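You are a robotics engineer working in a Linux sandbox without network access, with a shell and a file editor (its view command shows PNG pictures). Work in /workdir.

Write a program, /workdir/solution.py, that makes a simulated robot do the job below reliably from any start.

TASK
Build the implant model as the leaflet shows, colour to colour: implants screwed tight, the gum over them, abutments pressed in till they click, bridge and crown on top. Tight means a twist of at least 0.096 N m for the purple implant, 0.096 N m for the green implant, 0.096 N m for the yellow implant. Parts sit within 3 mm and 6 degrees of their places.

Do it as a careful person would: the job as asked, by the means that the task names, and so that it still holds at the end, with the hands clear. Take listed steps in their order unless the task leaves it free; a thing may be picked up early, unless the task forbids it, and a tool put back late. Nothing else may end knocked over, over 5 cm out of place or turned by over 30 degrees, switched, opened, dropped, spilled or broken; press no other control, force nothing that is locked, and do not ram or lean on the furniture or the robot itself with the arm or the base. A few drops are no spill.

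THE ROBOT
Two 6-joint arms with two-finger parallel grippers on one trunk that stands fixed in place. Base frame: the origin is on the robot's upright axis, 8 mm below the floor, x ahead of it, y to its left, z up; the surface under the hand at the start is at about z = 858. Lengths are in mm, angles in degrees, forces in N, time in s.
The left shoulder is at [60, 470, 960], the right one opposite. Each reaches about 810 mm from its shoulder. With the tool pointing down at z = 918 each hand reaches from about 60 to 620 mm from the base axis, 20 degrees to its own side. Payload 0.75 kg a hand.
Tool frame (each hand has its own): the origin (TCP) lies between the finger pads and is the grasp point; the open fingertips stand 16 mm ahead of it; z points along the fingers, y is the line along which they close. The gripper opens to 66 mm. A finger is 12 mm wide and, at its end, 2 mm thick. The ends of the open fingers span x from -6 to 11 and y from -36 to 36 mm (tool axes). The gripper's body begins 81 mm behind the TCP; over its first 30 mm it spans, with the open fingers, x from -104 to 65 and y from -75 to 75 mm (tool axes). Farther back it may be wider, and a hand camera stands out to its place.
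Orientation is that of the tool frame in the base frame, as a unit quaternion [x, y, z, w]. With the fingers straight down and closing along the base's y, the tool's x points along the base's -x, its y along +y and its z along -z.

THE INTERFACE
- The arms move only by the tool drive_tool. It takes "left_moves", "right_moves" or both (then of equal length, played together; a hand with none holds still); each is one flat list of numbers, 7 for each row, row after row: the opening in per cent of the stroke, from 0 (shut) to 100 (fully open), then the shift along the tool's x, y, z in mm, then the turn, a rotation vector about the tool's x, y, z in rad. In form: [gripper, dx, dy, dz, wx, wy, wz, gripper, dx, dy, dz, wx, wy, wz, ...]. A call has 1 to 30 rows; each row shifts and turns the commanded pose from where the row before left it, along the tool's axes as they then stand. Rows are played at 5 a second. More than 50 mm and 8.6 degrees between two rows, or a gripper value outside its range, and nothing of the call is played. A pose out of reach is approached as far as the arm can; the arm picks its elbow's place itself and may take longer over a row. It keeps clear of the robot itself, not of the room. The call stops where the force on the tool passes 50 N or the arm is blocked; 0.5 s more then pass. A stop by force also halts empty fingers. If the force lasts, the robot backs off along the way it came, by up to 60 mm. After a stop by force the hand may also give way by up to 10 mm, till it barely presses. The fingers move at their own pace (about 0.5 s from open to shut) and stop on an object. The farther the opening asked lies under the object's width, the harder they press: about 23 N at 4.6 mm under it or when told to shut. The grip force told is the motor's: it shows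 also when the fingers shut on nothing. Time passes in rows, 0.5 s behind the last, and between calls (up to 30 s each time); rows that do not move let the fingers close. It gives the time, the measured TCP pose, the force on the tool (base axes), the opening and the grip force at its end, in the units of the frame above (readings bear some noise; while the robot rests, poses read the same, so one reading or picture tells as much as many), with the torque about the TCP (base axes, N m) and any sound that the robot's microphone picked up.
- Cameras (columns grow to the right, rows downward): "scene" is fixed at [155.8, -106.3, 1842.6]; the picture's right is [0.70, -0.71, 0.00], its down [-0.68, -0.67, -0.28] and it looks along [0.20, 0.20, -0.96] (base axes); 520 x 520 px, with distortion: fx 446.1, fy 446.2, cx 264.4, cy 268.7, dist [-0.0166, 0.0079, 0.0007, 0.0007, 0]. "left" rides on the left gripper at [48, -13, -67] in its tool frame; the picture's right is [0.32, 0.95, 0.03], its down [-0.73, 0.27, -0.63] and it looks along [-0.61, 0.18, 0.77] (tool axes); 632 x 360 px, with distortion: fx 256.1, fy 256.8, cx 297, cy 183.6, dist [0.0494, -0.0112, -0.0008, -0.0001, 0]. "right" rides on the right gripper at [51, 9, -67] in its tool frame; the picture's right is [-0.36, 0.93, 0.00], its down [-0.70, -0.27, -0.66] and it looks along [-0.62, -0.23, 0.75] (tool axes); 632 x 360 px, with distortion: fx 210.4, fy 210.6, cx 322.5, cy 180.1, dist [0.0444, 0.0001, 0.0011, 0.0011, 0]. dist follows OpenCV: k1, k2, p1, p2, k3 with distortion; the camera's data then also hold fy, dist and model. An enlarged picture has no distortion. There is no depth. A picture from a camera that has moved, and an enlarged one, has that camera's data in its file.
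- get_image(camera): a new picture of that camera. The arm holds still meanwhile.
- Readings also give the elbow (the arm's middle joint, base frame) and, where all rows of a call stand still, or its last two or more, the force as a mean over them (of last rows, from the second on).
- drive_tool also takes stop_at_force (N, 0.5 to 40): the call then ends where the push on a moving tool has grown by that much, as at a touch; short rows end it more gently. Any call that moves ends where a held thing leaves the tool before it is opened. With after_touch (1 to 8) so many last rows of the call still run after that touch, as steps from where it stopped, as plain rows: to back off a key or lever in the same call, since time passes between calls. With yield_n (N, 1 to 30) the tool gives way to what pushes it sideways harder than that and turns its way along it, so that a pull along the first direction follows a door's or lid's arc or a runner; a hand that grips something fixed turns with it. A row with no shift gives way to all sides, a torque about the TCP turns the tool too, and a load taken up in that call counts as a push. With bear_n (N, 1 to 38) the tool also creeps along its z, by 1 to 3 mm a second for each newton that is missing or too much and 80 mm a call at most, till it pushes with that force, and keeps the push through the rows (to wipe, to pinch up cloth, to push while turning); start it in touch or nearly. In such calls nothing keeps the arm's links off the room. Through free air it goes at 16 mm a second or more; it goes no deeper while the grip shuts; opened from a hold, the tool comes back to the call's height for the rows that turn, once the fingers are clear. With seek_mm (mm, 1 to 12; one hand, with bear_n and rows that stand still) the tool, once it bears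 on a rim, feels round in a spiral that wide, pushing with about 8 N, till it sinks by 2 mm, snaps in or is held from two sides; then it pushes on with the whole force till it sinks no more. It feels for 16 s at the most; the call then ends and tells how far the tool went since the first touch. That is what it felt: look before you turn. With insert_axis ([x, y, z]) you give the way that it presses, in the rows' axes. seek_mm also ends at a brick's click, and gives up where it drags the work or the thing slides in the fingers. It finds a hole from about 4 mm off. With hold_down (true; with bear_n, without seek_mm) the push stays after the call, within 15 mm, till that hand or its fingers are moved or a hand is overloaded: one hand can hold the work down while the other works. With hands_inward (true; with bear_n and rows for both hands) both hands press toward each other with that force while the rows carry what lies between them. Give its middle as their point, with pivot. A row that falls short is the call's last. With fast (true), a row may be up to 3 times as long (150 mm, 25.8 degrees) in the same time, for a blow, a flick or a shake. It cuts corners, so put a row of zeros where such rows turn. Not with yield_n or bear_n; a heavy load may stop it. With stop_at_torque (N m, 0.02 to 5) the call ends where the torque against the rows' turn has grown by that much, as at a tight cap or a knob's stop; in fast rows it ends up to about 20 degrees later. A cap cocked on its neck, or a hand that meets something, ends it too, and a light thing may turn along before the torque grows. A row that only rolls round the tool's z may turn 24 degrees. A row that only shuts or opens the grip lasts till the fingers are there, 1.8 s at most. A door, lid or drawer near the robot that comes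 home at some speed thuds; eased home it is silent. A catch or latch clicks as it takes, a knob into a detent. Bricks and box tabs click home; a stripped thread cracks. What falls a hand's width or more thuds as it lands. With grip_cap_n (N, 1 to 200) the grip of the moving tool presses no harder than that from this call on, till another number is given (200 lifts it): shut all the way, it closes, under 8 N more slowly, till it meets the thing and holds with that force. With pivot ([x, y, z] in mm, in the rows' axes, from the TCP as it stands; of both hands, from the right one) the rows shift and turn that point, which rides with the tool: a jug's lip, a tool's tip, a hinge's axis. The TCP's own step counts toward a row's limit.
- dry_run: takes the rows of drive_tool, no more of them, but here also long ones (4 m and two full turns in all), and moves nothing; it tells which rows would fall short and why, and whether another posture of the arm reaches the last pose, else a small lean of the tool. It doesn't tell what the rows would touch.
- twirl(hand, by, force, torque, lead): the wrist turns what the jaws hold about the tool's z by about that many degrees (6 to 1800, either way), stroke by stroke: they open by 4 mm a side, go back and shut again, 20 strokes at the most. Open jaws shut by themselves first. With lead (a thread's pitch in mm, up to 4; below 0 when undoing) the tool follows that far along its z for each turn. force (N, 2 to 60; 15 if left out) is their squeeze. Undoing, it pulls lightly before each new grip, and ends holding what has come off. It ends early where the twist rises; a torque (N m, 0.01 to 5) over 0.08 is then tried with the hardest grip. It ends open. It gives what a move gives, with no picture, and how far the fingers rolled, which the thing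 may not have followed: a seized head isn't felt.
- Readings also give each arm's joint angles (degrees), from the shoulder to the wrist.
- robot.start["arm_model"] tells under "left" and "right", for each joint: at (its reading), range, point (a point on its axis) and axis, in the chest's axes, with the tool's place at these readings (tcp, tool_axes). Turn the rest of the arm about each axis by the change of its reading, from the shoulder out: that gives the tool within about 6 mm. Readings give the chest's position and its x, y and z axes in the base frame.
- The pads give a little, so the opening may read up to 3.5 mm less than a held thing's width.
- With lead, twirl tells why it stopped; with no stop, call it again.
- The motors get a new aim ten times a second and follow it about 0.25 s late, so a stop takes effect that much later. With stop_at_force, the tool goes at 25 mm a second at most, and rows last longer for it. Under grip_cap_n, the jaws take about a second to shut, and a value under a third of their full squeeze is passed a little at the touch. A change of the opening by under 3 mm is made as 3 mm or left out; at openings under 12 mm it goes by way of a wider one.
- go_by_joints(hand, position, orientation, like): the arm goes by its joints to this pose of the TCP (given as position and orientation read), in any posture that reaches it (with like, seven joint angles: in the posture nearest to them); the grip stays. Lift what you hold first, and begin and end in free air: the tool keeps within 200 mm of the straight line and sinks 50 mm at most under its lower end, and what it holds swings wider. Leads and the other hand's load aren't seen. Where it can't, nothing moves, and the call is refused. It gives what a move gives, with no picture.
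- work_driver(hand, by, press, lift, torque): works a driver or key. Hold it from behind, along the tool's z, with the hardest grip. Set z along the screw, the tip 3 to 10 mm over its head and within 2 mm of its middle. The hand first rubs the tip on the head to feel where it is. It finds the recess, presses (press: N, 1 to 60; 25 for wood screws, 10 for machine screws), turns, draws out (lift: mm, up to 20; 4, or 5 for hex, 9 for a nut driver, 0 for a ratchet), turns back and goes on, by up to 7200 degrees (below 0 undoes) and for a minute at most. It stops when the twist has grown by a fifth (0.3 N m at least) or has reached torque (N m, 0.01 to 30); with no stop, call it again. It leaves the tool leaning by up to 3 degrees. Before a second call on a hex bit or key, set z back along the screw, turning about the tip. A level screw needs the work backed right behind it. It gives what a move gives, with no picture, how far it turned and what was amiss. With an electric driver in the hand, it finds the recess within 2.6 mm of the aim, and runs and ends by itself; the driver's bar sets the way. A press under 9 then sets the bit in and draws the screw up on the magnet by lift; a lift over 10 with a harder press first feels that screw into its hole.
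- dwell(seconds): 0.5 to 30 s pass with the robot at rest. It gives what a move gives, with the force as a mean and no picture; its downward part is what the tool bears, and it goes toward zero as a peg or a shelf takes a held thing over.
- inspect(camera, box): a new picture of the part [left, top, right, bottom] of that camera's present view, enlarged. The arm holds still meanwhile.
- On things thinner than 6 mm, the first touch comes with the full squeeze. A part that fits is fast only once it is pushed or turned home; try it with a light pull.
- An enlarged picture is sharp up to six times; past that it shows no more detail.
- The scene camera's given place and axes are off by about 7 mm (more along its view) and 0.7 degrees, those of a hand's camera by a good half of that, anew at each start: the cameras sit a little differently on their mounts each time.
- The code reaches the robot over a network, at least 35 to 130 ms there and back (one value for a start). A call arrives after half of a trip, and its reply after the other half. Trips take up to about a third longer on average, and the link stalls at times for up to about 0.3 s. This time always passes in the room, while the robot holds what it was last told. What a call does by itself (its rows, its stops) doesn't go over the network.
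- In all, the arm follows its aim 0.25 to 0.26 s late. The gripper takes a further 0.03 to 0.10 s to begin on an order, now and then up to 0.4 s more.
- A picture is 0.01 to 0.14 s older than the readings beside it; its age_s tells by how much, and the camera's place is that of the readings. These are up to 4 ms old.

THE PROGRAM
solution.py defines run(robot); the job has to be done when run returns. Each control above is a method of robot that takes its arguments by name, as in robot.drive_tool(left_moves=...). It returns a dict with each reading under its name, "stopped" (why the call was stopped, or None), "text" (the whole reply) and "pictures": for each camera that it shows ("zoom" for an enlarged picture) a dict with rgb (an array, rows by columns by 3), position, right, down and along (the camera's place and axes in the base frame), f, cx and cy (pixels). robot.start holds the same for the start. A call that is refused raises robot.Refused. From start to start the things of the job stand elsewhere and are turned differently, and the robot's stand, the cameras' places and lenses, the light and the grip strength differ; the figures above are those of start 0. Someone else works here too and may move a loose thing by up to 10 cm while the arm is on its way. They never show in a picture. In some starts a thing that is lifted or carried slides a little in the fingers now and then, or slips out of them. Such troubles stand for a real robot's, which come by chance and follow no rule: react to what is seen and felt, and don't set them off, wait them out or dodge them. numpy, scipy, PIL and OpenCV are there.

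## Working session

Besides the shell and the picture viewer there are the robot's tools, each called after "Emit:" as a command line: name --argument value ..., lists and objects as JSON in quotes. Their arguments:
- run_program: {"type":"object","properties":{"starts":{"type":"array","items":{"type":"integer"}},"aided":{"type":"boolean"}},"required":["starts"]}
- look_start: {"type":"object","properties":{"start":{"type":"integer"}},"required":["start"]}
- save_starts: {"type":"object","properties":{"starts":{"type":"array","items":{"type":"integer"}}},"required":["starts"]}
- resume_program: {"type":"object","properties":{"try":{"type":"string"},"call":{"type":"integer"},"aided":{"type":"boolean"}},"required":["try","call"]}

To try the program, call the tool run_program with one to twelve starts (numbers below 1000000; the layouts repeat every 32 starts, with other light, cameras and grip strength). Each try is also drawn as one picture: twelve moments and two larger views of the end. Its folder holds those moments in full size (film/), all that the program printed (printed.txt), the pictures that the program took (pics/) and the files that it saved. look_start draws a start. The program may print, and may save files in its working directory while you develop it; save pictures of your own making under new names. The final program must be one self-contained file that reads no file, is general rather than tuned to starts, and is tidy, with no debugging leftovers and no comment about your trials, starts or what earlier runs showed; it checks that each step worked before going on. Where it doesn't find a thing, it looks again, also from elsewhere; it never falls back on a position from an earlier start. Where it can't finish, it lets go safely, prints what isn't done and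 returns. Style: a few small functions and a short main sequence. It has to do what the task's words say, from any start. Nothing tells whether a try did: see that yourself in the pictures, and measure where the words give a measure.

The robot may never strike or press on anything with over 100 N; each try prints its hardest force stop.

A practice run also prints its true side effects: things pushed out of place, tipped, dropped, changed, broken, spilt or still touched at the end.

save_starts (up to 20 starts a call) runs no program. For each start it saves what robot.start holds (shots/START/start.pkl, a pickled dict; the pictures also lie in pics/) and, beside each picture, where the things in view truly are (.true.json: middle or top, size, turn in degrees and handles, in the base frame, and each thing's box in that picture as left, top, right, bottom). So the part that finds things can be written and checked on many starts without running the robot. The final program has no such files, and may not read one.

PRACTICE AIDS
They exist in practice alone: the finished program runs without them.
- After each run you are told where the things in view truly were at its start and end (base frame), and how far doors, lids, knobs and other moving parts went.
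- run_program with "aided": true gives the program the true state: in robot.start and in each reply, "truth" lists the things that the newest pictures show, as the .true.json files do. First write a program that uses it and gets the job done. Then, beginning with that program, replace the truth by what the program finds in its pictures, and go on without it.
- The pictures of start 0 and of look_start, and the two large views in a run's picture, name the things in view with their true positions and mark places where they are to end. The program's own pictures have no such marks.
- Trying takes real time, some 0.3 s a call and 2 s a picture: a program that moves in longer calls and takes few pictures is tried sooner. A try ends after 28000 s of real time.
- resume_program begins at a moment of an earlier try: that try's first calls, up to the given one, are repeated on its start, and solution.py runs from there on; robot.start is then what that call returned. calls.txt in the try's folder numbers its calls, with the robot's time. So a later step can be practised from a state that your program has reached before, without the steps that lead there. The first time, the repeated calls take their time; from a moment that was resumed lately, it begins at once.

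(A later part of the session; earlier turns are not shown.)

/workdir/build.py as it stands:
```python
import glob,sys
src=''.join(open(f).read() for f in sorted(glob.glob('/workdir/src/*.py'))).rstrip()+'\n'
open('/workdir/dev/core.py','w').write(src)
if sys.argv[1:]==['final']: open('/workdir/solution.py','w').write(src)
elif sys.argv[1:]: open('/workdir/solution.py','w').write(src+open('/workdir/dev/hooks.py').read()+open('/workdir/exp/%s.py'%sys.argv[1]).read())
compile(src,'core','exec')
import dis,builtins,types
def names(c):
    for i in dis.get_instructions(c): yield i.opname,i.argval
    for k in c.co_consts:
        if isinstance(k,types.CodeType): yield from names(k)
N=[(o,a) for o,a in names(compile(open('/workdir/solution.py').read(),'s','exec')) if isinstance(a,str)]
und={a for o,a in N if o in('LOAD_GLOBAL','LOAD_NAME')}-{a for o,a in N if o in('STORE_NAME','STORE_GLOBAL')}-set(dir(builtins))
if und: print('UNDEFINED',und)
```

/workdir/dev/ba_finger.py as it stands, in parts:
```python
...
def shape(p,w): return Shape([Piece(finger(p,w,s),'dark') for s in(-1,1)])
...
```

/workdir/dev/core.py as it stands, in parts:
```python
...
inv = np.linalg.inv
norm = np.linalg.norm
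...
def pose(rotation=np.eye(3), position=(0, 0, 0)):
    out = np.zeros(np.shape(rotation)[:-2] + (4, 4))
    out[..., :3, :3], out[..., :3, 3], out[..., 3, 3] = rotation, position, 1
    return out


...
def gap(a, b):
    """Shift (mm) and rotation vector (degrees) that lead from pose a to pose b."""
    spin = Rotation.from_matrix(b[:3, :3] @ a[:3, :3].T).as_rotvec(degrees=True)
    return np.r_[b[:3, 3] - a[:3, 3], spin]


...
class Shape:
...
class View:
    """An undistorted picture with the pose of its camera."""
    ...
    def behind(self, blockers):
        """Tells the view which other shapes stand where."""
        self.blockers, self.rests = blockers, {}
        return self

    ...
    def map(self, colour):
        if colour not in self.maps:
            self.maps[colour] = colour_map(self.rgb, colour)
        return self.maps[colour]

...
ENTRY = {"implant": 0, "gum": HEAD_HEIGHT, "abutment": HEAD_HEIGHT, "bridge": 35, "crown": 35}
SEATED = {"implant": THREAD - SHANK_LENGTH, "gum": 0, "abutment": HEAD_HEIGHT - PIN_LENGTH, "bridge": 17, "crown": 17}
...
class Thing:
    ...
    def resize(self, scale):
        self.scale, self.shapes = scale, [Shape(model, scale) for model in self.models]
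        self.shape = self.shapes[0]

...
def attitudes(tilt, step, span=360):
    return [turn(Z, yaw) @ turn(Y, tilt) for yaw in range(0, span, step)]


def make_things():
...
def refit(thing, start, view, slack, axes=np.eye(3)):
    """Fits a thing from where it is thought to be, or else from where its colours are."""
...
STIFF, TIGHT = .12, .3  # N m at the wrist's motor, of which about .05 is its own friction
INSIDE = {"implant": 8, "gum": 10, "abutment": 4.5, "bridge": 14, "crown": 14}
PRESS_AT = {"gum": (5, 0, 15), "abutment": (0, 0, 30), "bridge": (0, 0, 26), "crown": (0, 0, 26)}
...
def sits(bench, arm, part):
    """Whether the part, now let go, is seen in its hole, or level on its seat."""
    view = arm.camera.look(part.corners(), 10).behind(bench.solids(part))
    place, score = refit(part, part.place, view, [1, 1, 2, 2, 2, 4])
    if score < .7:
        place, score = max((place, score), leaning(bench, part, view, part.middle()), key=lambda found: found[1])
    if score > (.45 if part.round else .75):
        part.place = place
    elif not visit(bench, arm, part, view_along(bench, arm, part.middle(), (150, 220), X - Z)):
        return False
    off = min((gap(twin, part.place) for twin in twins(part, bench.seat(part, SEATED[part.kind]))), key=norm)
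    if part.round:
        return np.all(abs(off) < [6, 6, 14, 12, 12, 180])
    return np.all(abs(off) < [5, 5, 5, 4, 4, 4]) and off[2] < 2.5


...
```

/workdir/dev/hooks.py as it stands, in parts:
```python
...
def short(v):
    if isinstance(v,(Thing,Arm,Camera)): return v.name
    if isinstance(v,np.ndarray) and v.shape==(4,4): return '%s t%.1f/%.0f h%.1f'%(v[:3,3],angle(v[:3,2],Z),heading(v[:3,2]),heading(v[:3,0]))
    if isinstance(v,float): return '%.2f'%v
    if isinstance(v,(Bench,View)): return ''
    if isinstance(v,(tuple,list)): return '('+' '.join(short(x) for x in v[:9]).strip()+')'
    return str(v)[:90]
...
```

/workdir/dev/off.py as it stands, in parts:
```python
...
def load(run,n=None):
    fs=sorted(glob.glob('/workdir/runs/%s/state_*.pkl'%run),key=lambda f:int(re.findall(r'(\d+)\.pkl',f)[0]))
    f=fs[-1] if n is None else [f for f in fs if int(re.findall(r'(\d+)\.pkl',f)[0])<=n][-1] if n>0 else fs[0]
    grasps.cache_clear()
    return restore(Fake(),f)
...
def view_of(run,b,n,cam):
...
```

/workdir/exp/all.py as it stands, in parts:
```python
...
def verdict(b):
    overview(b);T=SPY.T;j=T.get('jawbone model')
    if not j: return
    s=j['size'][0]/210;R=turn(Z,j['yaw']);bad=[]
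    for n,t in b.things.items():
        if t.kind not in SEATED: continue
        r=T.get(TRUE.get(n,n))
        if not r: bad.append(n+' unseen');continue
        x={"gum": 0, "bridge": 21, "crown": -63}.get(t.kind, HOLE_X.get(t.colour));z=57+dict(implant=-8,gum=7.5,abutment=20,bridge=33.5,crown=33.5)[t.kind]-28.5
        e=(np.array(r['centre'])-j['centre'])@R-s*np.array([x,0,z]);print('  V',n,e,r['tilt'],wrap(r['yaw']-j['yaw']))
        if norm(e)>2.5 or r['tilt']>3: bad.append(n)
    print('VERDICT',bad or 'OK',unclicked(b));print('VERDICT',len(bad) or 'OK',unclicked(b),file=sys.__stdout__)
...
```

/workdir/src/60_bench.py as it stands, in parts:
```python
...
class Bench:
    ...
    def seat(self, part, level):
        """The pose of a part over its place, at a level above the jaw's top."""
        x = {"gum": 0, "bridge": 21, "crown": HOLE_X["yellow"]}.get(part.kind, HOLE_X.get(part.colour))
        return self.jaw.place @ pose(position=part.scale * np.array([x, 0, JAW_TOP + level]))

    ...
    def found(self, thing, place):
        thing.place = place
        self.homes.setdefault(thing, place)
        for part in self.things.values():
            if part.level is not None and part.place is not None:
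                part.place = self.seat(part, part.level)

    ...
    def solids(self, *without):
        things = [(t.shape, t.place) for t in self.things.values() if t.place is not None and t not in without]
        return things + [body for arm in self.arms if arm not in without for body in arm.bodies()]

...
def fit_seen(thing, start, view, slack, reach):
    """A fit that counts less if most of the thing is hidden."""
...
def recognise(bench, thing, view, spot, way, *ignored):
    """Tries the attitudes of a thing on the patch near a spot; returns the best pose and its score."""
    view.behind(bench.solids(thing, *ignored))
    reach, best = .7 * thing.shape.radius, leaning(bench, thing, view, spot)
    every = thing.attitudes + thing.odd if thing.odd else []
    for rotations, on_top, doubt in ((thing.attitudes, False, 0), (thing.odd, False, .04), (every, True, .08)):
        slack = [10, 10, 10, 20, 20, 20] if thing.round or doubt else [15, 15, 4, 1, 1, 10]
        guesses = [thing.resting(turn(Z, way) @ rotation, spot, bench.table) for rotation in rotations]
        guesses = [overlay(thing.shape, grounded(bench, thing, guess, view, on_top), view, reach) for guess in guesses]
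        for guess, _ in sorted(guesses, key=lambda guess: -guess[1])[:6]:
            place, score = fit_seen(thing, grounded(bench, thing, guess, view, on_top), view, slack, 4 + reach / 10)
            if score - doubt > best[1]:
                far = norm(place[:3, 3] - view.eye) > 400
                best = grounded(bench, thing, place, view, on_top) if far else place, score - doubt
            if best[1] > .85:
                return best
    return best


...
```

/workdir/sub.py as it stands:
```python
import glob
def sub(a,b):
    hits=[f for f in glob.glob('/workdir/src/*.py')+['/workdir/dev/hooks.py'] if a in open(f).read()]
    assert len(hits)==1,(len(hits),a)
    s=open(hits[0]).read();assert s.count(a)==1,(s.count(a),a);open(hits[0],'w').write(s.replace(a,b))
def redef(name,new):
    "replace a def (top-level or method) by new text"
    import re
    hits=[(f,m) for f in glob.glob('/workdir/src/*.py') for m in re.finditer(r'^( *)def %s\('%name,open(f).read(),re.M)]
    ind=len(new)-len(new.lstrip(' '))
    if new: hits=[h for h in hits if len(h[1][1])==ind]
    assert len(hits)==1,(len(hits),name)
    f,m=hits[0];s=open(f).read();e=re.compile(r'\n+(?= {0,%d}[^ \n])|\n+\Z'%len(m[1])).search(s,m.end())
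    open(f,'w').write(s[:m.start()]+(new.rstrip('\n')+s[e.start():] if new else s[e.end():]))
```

View /workdir/tmp/m.png

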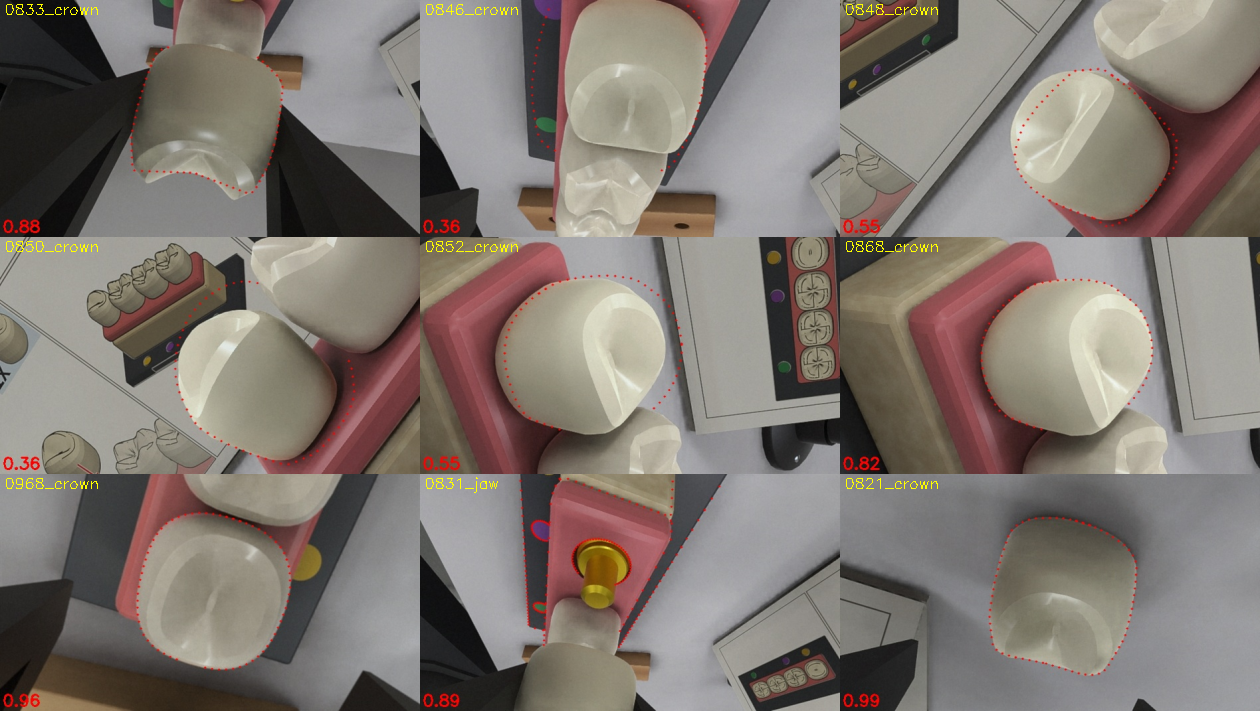

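```bash
cd /workdir; grep -n "^ENTRY\|^SEATED" src/*.py; python - <<'EOF'
import glob,re,collections
D=collections.defaultdict(list)
for f in sorted(glob.glob('runs/0[345]*/out.txt')):
    for n,a,r,p in re.findall(r'press\(\w+ (gum|bridge|crown) (\d+) \d+\) -> (\w+)\n.*\] \[([^\],]*)\] t',open(f).read()):
        p=[float(x) for x in p.split()];h=p[2]-(0 if n=='gum' else 16.4);D[n].append(round(h))
        if h>5: print(f[5:-8],n,a,r,p)
for n in D: print(n,sorted(collections.Counter(D[n]).items()))
EOF
cd dev; python - <<'EOF'
from off import *
run='050_start181';b=load(run,819);p=b.things['crown']
for n in (846,848,850,852,868):
    v=view_of(run,b,n,'left');b.arms[0].width=57;v.behind(b.solids(p))
    for sl in ([1,1,2,2,2,4],[2,2,2,1,1,10]):
        pl,s=refit(p,b.seat(p,SEATED['crown']),v,sl);print(n,sl,round(s,2),short(inv(b.seat(p,0))@pl))
EOF
```

```text
src/40_things.py:7:ENTRY = {"implant": 0, "gum": HEAD_HEIGHT, "abutment": HEAD_HEIGHT, "bridge": 35, "crown": 35}
src/40_things.py:8:SEATED = {"implant": THREAD - SHANK_LENGTH, "gum": 0, "abutment": HEAD_HEIGHT - PIN_LENGTH, "bridge": 17, "crown": 17}
049_start173 crown 6 True [2.6, -0.2, 21.9]
050_start181 crown 6 True [-1.6, 0.9, 29.8]
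gum [(-1, 2), (0, 14), (1, 18), (4, 1)]
bridge [(-2, 1), (-1, 8), (0, 18), (1, 7), (2, 1)]
crown [(-3, 1), (-2, 6), (-1, 11), (0, 11), (1, 1), (2, 1), (4, 1), (6, 1), (13, 1)]
846 [1, 1, 2, 2, 2, 4] 0.91 [-1.2  1.6 15.7] t0.3/45 h0.1
846 [2, 2, 2, 1, 1, 10] 0.95 [-1.9  1.5 16.7] t0.0/66 h2.6
848 [1, 1, 2, 2, 2, 4] 0.84 [-0.  -0.3 13.7] t0.4/-169 h1.8
848 [2, 2, 2, 1, 1, 10] 0.9 [-0.  -2.1 15.1] t0.0/-89 h8.1
850 [1, 1, 2, 2, 2, 4] 0.69 [ 0.7 -0.2 13.5] t0.2/122 h-1.3
850 [2, 2, 2, 1, 1, 10] 0.72 [ 1. -1. 14.] t0.1/-143 h-2.8
852 [1, 1, 2, 2, 2, 4] 0.93 [-0.5 -0.3 14.4] t0.7/-27 h2.1
852 [2, 2, 2, 1, 1, 10] 0.98 [-0.3 -1.  15.1] t0.2/107 h10.8
868 [1, 1, 2, 2, 2, 4] 0.94 [-0.2 -0.4 14.7] t0.5/-39 h1.8
868 [2, 2, 2, 1, 1, 10] 0.97 [-0.1 -1.2 15.4] t0.1/106 h9.4
```

```bash
cd /workdir; python - <<'EOF'
from sub import *
sub('"abutment": 4.5, "bridge": 14, "crown": 14}','"abutment": 4.5, "bridge": 10, "crown": 6}')
redef('leaning','''def in_place(bench, thing, view, spot):
    """The best pose and score of a part as it sits or leans in its place, if that is near the spot."""
    if thing.kind not in SEATED or norm((bench.seat(thing, 0)[:3, 3] - spot)[:2]) > 60:
        return None, 0
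    leaning = bench.seat(thing, ENTRY[thing.kind] - 3) @ pose(np.array(attitudes(10, 60) + attitudes(32, 30)))
    starts = [bench.seat(thing, SEATED[thing.kind]), *(leaning if thing.round else [])]
    return max((fit_seen(thing, start, view, [2, 2, 2, 8, 8, 8], 4) for start in starts), key=lambda found: found[1])
''')
sub(".7 * thing.shape.radius, leaning(bench",".7 * thing.shape.radius, in_place(bench")
sub("(place, score), leaning(bench","(place, score), in_place(bench")
EOF
sed -i "s/if norm(e)>2.5 or r\['tilt'\]>3:/if norm(e)>2.5 or r['tilt']>3 or not t.round and abs((r['yaw']-j['yaw']+90)%180-90)>4:/" exp/all.py; grep -n leaning src/*.py exp/all.py dev/hooks.py; awk 'length>120' src/*.py; python build.py all; cd dev; python - <<'EOF'
from off import *
import collections
# spread of the turn measured on well seated teeth, with the slack that in_place uses
D=collections.defaultdict(list)
for run in sorted(glob.glob('/workdir/runs/050*')+glob.glob('/workdir/runs/046*')):
    for f in glob.glob(run+'/fits/*_crown.pkl')+glob.glob(run+'/fits/*_bridge.pkl'):
        d=pickle.load(open(f,'rb'))
        if d['who']!='sits' or d['result'][1]<.6: continue
        t=make_things()[d['name']];t.resize(d['scale'])
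        v=View(dict(f=d['f'],cx=d['centre'][0],cy=d['centre'][1],rgb=np.float32(d['rgb'])),d['camera'],1).behind([(Shape(m),p) for m,p in d['blockers']])
        pl,s=fit_seen(t,d['start'],v,[2,2,2,8,8,8],4);D[d['name']].append(gap(d['start'],pl)[3:].round().astype(int).tolist())
for n in D: print(n,*[','.join(map(str,x)) for x in D[n]])
EOF
```

```text
src/60_bench.py:128:    leaning = bench.seat(thing, ENTRY[thing.kind] - 3) @ pose(np.array(attitudes(10, 60) + attitudes(32, 30)))
src/60_bench.py:129:    starts = [bench.seat(thing, SEATED[thing.kind]), *(leaning if thing.round else [])]
src/90_task.py:122:    """Postures that hold an implant's head, the hand leaning and rolled round the implant by these angles."""
crown 4,2,2 -5,0,-4 3,-2,-3 4,-3,-2 3,-1,-2 1,-2,-1 -1,-1,0 3,-1,0 3,-3,0 1,-3,-1 -2,-1,1 2,-3,-2 -1,0,-1 4,-2,0 3,-1,1 2,-2,1 -1,-1,0 -3,-2,-1 4,-3,-1 2,-3,1 0,2,2 1,-2,0 4,3,5
bridge -1,0,0 0,0,0 -1,0,0 -1,-1,-1 0,-2,0 0,-1,0 -2,-1,0 -1,-2,0 -1,-1,0 -2,1,0 1,-2,0 -1,-1,0 1,-2,0 0,-3,0 0,-1,0 -1,-2,0 -1,-1,0 1,-2,0 -1,0,0 0,-1,0 -1,0,0 -1,0,0 0,-1,0
```

```bash
cd /workdir; ls; grep -n "def in_place" -A25 src/*.py
```

```text
build.py
dev
exp
mont.py
o.sh
pics
runs
s.sh
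shots
solution.py
src
start0
sub.py
tmp
tools_montage.py
src/60_bench.py:124:def in_place(bench, thing, view, spot):
src/60_bench.py-125-    """The best pose and score of a part as it sits or leans in its place, if that is near the spot."""
src/60_bench.py-126-    if thing.kind not in SEATED or norm((bench.seat(thing, 0)[:3, 3] - spot)[:2]) > 60:
src/60_bench.py-127-        return None, 0
src/60_bench.py-128-    leaning = bench.seat(thing, ENTRY[thing.kind] - 3) @ pose(np.array(attitudes(10, 60) + attitudes(32, 30)))
src/60_bench.py-129-    starts = [bench.seat(thing, SEATED[thing.kind]), *(leaning if thing.round else [])]
src/60_bench.py-130-    return max((fit_seen(thing, start, view, [2, 2, 2, 8, 8, 8], 4) for start in starts), key=lambda found: found[1])
src/60_bench.py-131-
src/60_bench.py-132-
src/60_bench.py-133-def fit_seen(thing, start, view, slack, reach):
src/60_bench.py-134-    """A fit that counts less if most of the thing is hidden."""
src/60_bench.py-135-    place, score = thing.fit(start, view, slack, reach)
src/60_bench.py-136-    if .3 < score < .8:
src/60_bench.py-137-        place, score = thing.fit(place, view, slack, 3)
src/60_bench.py-138-    seen, whole = outline(thing.shape, place, view)
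src/60_bench.py-139-    return place, score * min(1, len(seen) / (.4 * whole + 1))
src/60_bench.py-140-
src/60_bench.py-141-
src/60_bench.py-142-def recognise(bench, thing, view, spot, way, *ignored):
src/60_bench.py-143-    """Tries the attitudes of a thing on the patch near a spot; returns the best pose and its score."""
src/60_bench.py-144-    view.behind(bench.solids(thing, *ignored))
src/60_bench.py-145-    reach, best = .7 * thing.shape.radius, in_place(bench, thing, view, spot)
src/60_bench.py-146-    every = thing.attitudes + thing.odd if thing.odd else []
src/60_bench.py-147-    for rotations, on_top, doubt in ((thing.attitudes, False, 0), (thing.odd, False, .04), (every, True, .08)):
src/60_bench.py-148-        slack = [10, 10, 10, 20, 20, 20] if thing.round or doubt else [15, 15, 4, 1, 1, 10]
src/60_bench.py-149-        guesses = [thing.resting(turn(Z, way) @ rotation, spot, bench.table) for rotation in rotations]
```

```bash
cd /workdir; python - <<'EOF'
from sub import *
sub("""    return max((fit_seen(thing, start, view, [2, 2, 2, 8, 8, 8], 4) for start in starts), key=lambda found: found[1])
""","""    slack = [2, 2, 2, 8, 8, 8] if thing.round else [2, 2, 2, 1, 1, 8]
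    return max((fit_seen(thing, start, view, slack, 4) for start in starts), key=lambda found: found[1])
""")
EOF
awk 'length>120' src/*.py; cat build.py; wc src/*.py; cat src/10*.py src/20*.py
```

```text
import glob,sys
src=''.join(open(f).read() for f in sorted(glob.glob('/workdir/src/*.py'))).rstrip()+'\n'
open('/workdir/dev/core.py','w').write(src)
if sys.argv[1:]==['final']: open('/workdir/solution.py','w').write(src)
elif sys.argv[1:]: open('/workdir/solution.py','w').write(src+open('/workdir/dev/hooks.py').read()+open('/workdir/exp/%s.py'%sys.argv[1]).read())
compile(src,'core','exec')
import dis,builtins,types
def names(c):
    for i in dis.get_instructions(c): yield i.opname,i.argval
    for k in c.co_consts:
        if isinstance(k,types.CodeType): yield from names(k)
N=[(o,a) for o,a in names(compile(open('/workdir/solution.py').read(),'s','exec')) if isinstance(a,str)]
und={a for o,a in N if o in('LOAD_GLOBAL','LOAD_NAME')}-{a for o,a in N if o in('STORE_NAME','STORE_GLOBAL')}-set(dir(builtins))
if und: print('UNDEFINED',und)
   70   222  1829 src/10_geometry.py
   76   446  3695 src/20_shapes.py
  258  1672 13274 src/30_vision.py
  142   859  6518 src/40_things.py
  250  1736 13838 src/50_arm.py
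  392  2371 19461 src/60_bench.py
  219  1693 12465 src/70_plan.py
  195  1105  8918 src/80_handle.py
  269  1636 12575 src/90_task.py
 1871 11740 92573 total
"""Builds the dental implant model: implants, gum, abutments, bridge and crown."""
import collections
import contextlib
import functools
import itertools

import cv2
import numpy as np
from scipy.optimize import least_squares
from scipy.spatial import ConvexHull
from scipy.spatial.transform import Rotation

# ---------------------------------------------------------------- geometry

X, Y, Z = np.eye(3)
inv = np.linalg.inv
norm = np.linalg.norm


def unit(v):
    return v / max(norm(v), 1e-9)


def turn(axis, degrees=1.0):
    return Rotation.from_rotvec(np.multiply.outer(np.radians(degrees), axis)).as_matrix()


def pose(rotation=np.eye(3), position=(0, 0, 0)):
    out = np.zeros(np.shape(rotation)[:-2] + (4, 4))
    out[..., :3, :3], out[..., :3, 3], out[..., 3, 3] = rotation, position, 1
    return out


def apply(frame, points):
    return np.asarray(points) @ frame[:3, :3].T + frame[:3, 3]


def shifted(frame, by):
    return pose(position=by) @ frame


def gap(a, b):
    """Shift (mm) and rotation vector (degrees) that lead from pose a to pose b."""
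    spin = Rotation.from_matrix(b[:3, :3] @ a[:3, :3].T).as_rotvec(degrees=True)
    return np.r_[b[:3, 3] - a[:3, 3], spin]


def apart(a, b):
    """How unlike poses are: millimetres and degrees count about the same."""
    return norm((a - b)[..., :3, :] * [40, 40, 40, 1], axis=(-2, -1))


def moved(frame, step):
    return pose(turn(step[3:]) @ frame[:3, :3], frame[:3, 3] + step[:3])


def angle(a, b):
    return np.degrees(np.arccos(np.clip(unit(a) @ unit(b), -1, 1)))


def heading(v):
    return np.degrees(np.arctan2(v[1], v[0]))


def swing(a, b):
    """The smallest rotation that takes direction a to direction b."""
    axis = np.cross(a, b)
    return turn(unit(axis) if norm(axis) > 1e-9 else unit(np.cross(a, [.6, .8, 0])), angle(a, b))


# ---------------------------------------------------------------- shapes

AMPLE = 25.0


class Piece:
    """A convex solid, or a level patch (sign -1: a hole), of one colour."""

    def __init__(self, corners, colour=None, sign=1):
        self.corners, self.colour, self.sign = np.asarray(corners, float), colour, sign
        self.solid = np.ptp(self.corners[:, 2]) > 1e-6
        self.half = np.ptp(self.corners, axis=0) / 2
        self.middle = self.corners.min(0) + self.half
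        self.radius = norm(self.corners - self.middle, axis=1).max()
        if self.solid:
            self.planes = np.unique(ConvexHull(self.corners).equations.round(4), axis=0)

    def faces(self, eye):
        return self.solid or unit(eye - self.middle)[2] > .12

    def room(self, points, radii):
        """The gaps between balls and the solid; wide ones are given roughly."""
        gaps = norm(np.maximum(abs(points - self.middle) - self.half, 0), axis=1) - radii
        near = np.flatnonzero(gaps < AMPLE)
        for some in np.array_split(near, len(near) // 4000 + 1):
            exact = (points[some] @ self.planes[:, :3].T + self.planes[:, 3]).max(axis=1)
            gaps[some] = np.where(exact > 0, np.maximum(exact - radii[some], gaps[some]), exact - radii[some])
        return gaps

    def crossed(self, eye, points, beyond):
        """Whether the sight lines from the eye, up to `beyond` mm past the points, go through the solid."""
        out = np.zeros(len(points), bool)
        length = norm(points - eye, axis=1)
        rays = (points - eye) / length[:, None]
        near = norm(self.middle - eye) ** 2 - (rays @ (self.middle - eye)) ** 2 < self.radius ** 2
        if self.solid and near.any():
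            rate = rays[near] @ self.planes[:, :3].T + 1e-12
            at = -(self.planes[:, :3] @ eye + self.planes[:, 3]) / rate
            enter, leave = np.where(rate < 0, at, 0).max(1), np.where(rate > 0, at, 1e6).min(1)
            out[near] = (0 < enter) & (enter < np.minimum(leave, (length + beyond)[near]))
        return out


class Shape:
    def __init__(self, model, scale=1.0):
        self.pieces = pieces = [Piece(np.multiply(corners, scale), *rest) for corners, *rest in model]
        self.corners = np.vstack([p.corners for p in pieces])
        self.index = np.split(np.arange(len(self.corners)), np.cumsum([len(p.corners) for p in pieces])[:-1])
        self.half = np.ptp(self.corners, axis=0) / 2
        self.middle = self.corners.min(0) + self.half
        self.radius = norm(self.corners - self.middle, axis=1).max()

    def between(self, pairs):
        a, b = self.corners[pairs[:, 0].astype(int)], self.corners[pairs[:, 1].astype(int)]
        return a + (b - a) * pairs[:, 2:3]

    def room(self, place, points, radii):
        points, gaps = apply(inv(place), points), np.full(len(points), AMPLE)
        near = (abs(points - self.middle) - self.half).max(1) - radii < AMPLE
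        if near.any():
            gaps[near] = np.min([p.room(points[near], radii[near]) for p in self.pieces if p.solid], axis=0)
        return np.minimum(gaps, AMPLE)


def lathe(profile, x=0.0, y=0.0, sides=40):
    a = np.linspace(0, 2 * np.pi, sides, endpoint=False)
    return np.vstack([np.c_[x + r * np.cos(a), y + r * np.sin(a), np.full(sides, z)] for r, z in profile])


def block(half_x, half_y, low, high, bevel=0.0):
    half = np.array([half_x, half_y, (high - low) / 2])
    signs = np.array(list(itertools.product((-1, 1), repeat=3)))
    ways = [unit(np.array(v, float)) for v in itertools.product((0, 1), repeat=3) if any(v)] if bevel else [Z]
    return np.vstack([signs * (half - bevel + bevel * way) for way in ways]) + Z * (low + high) / 2
```

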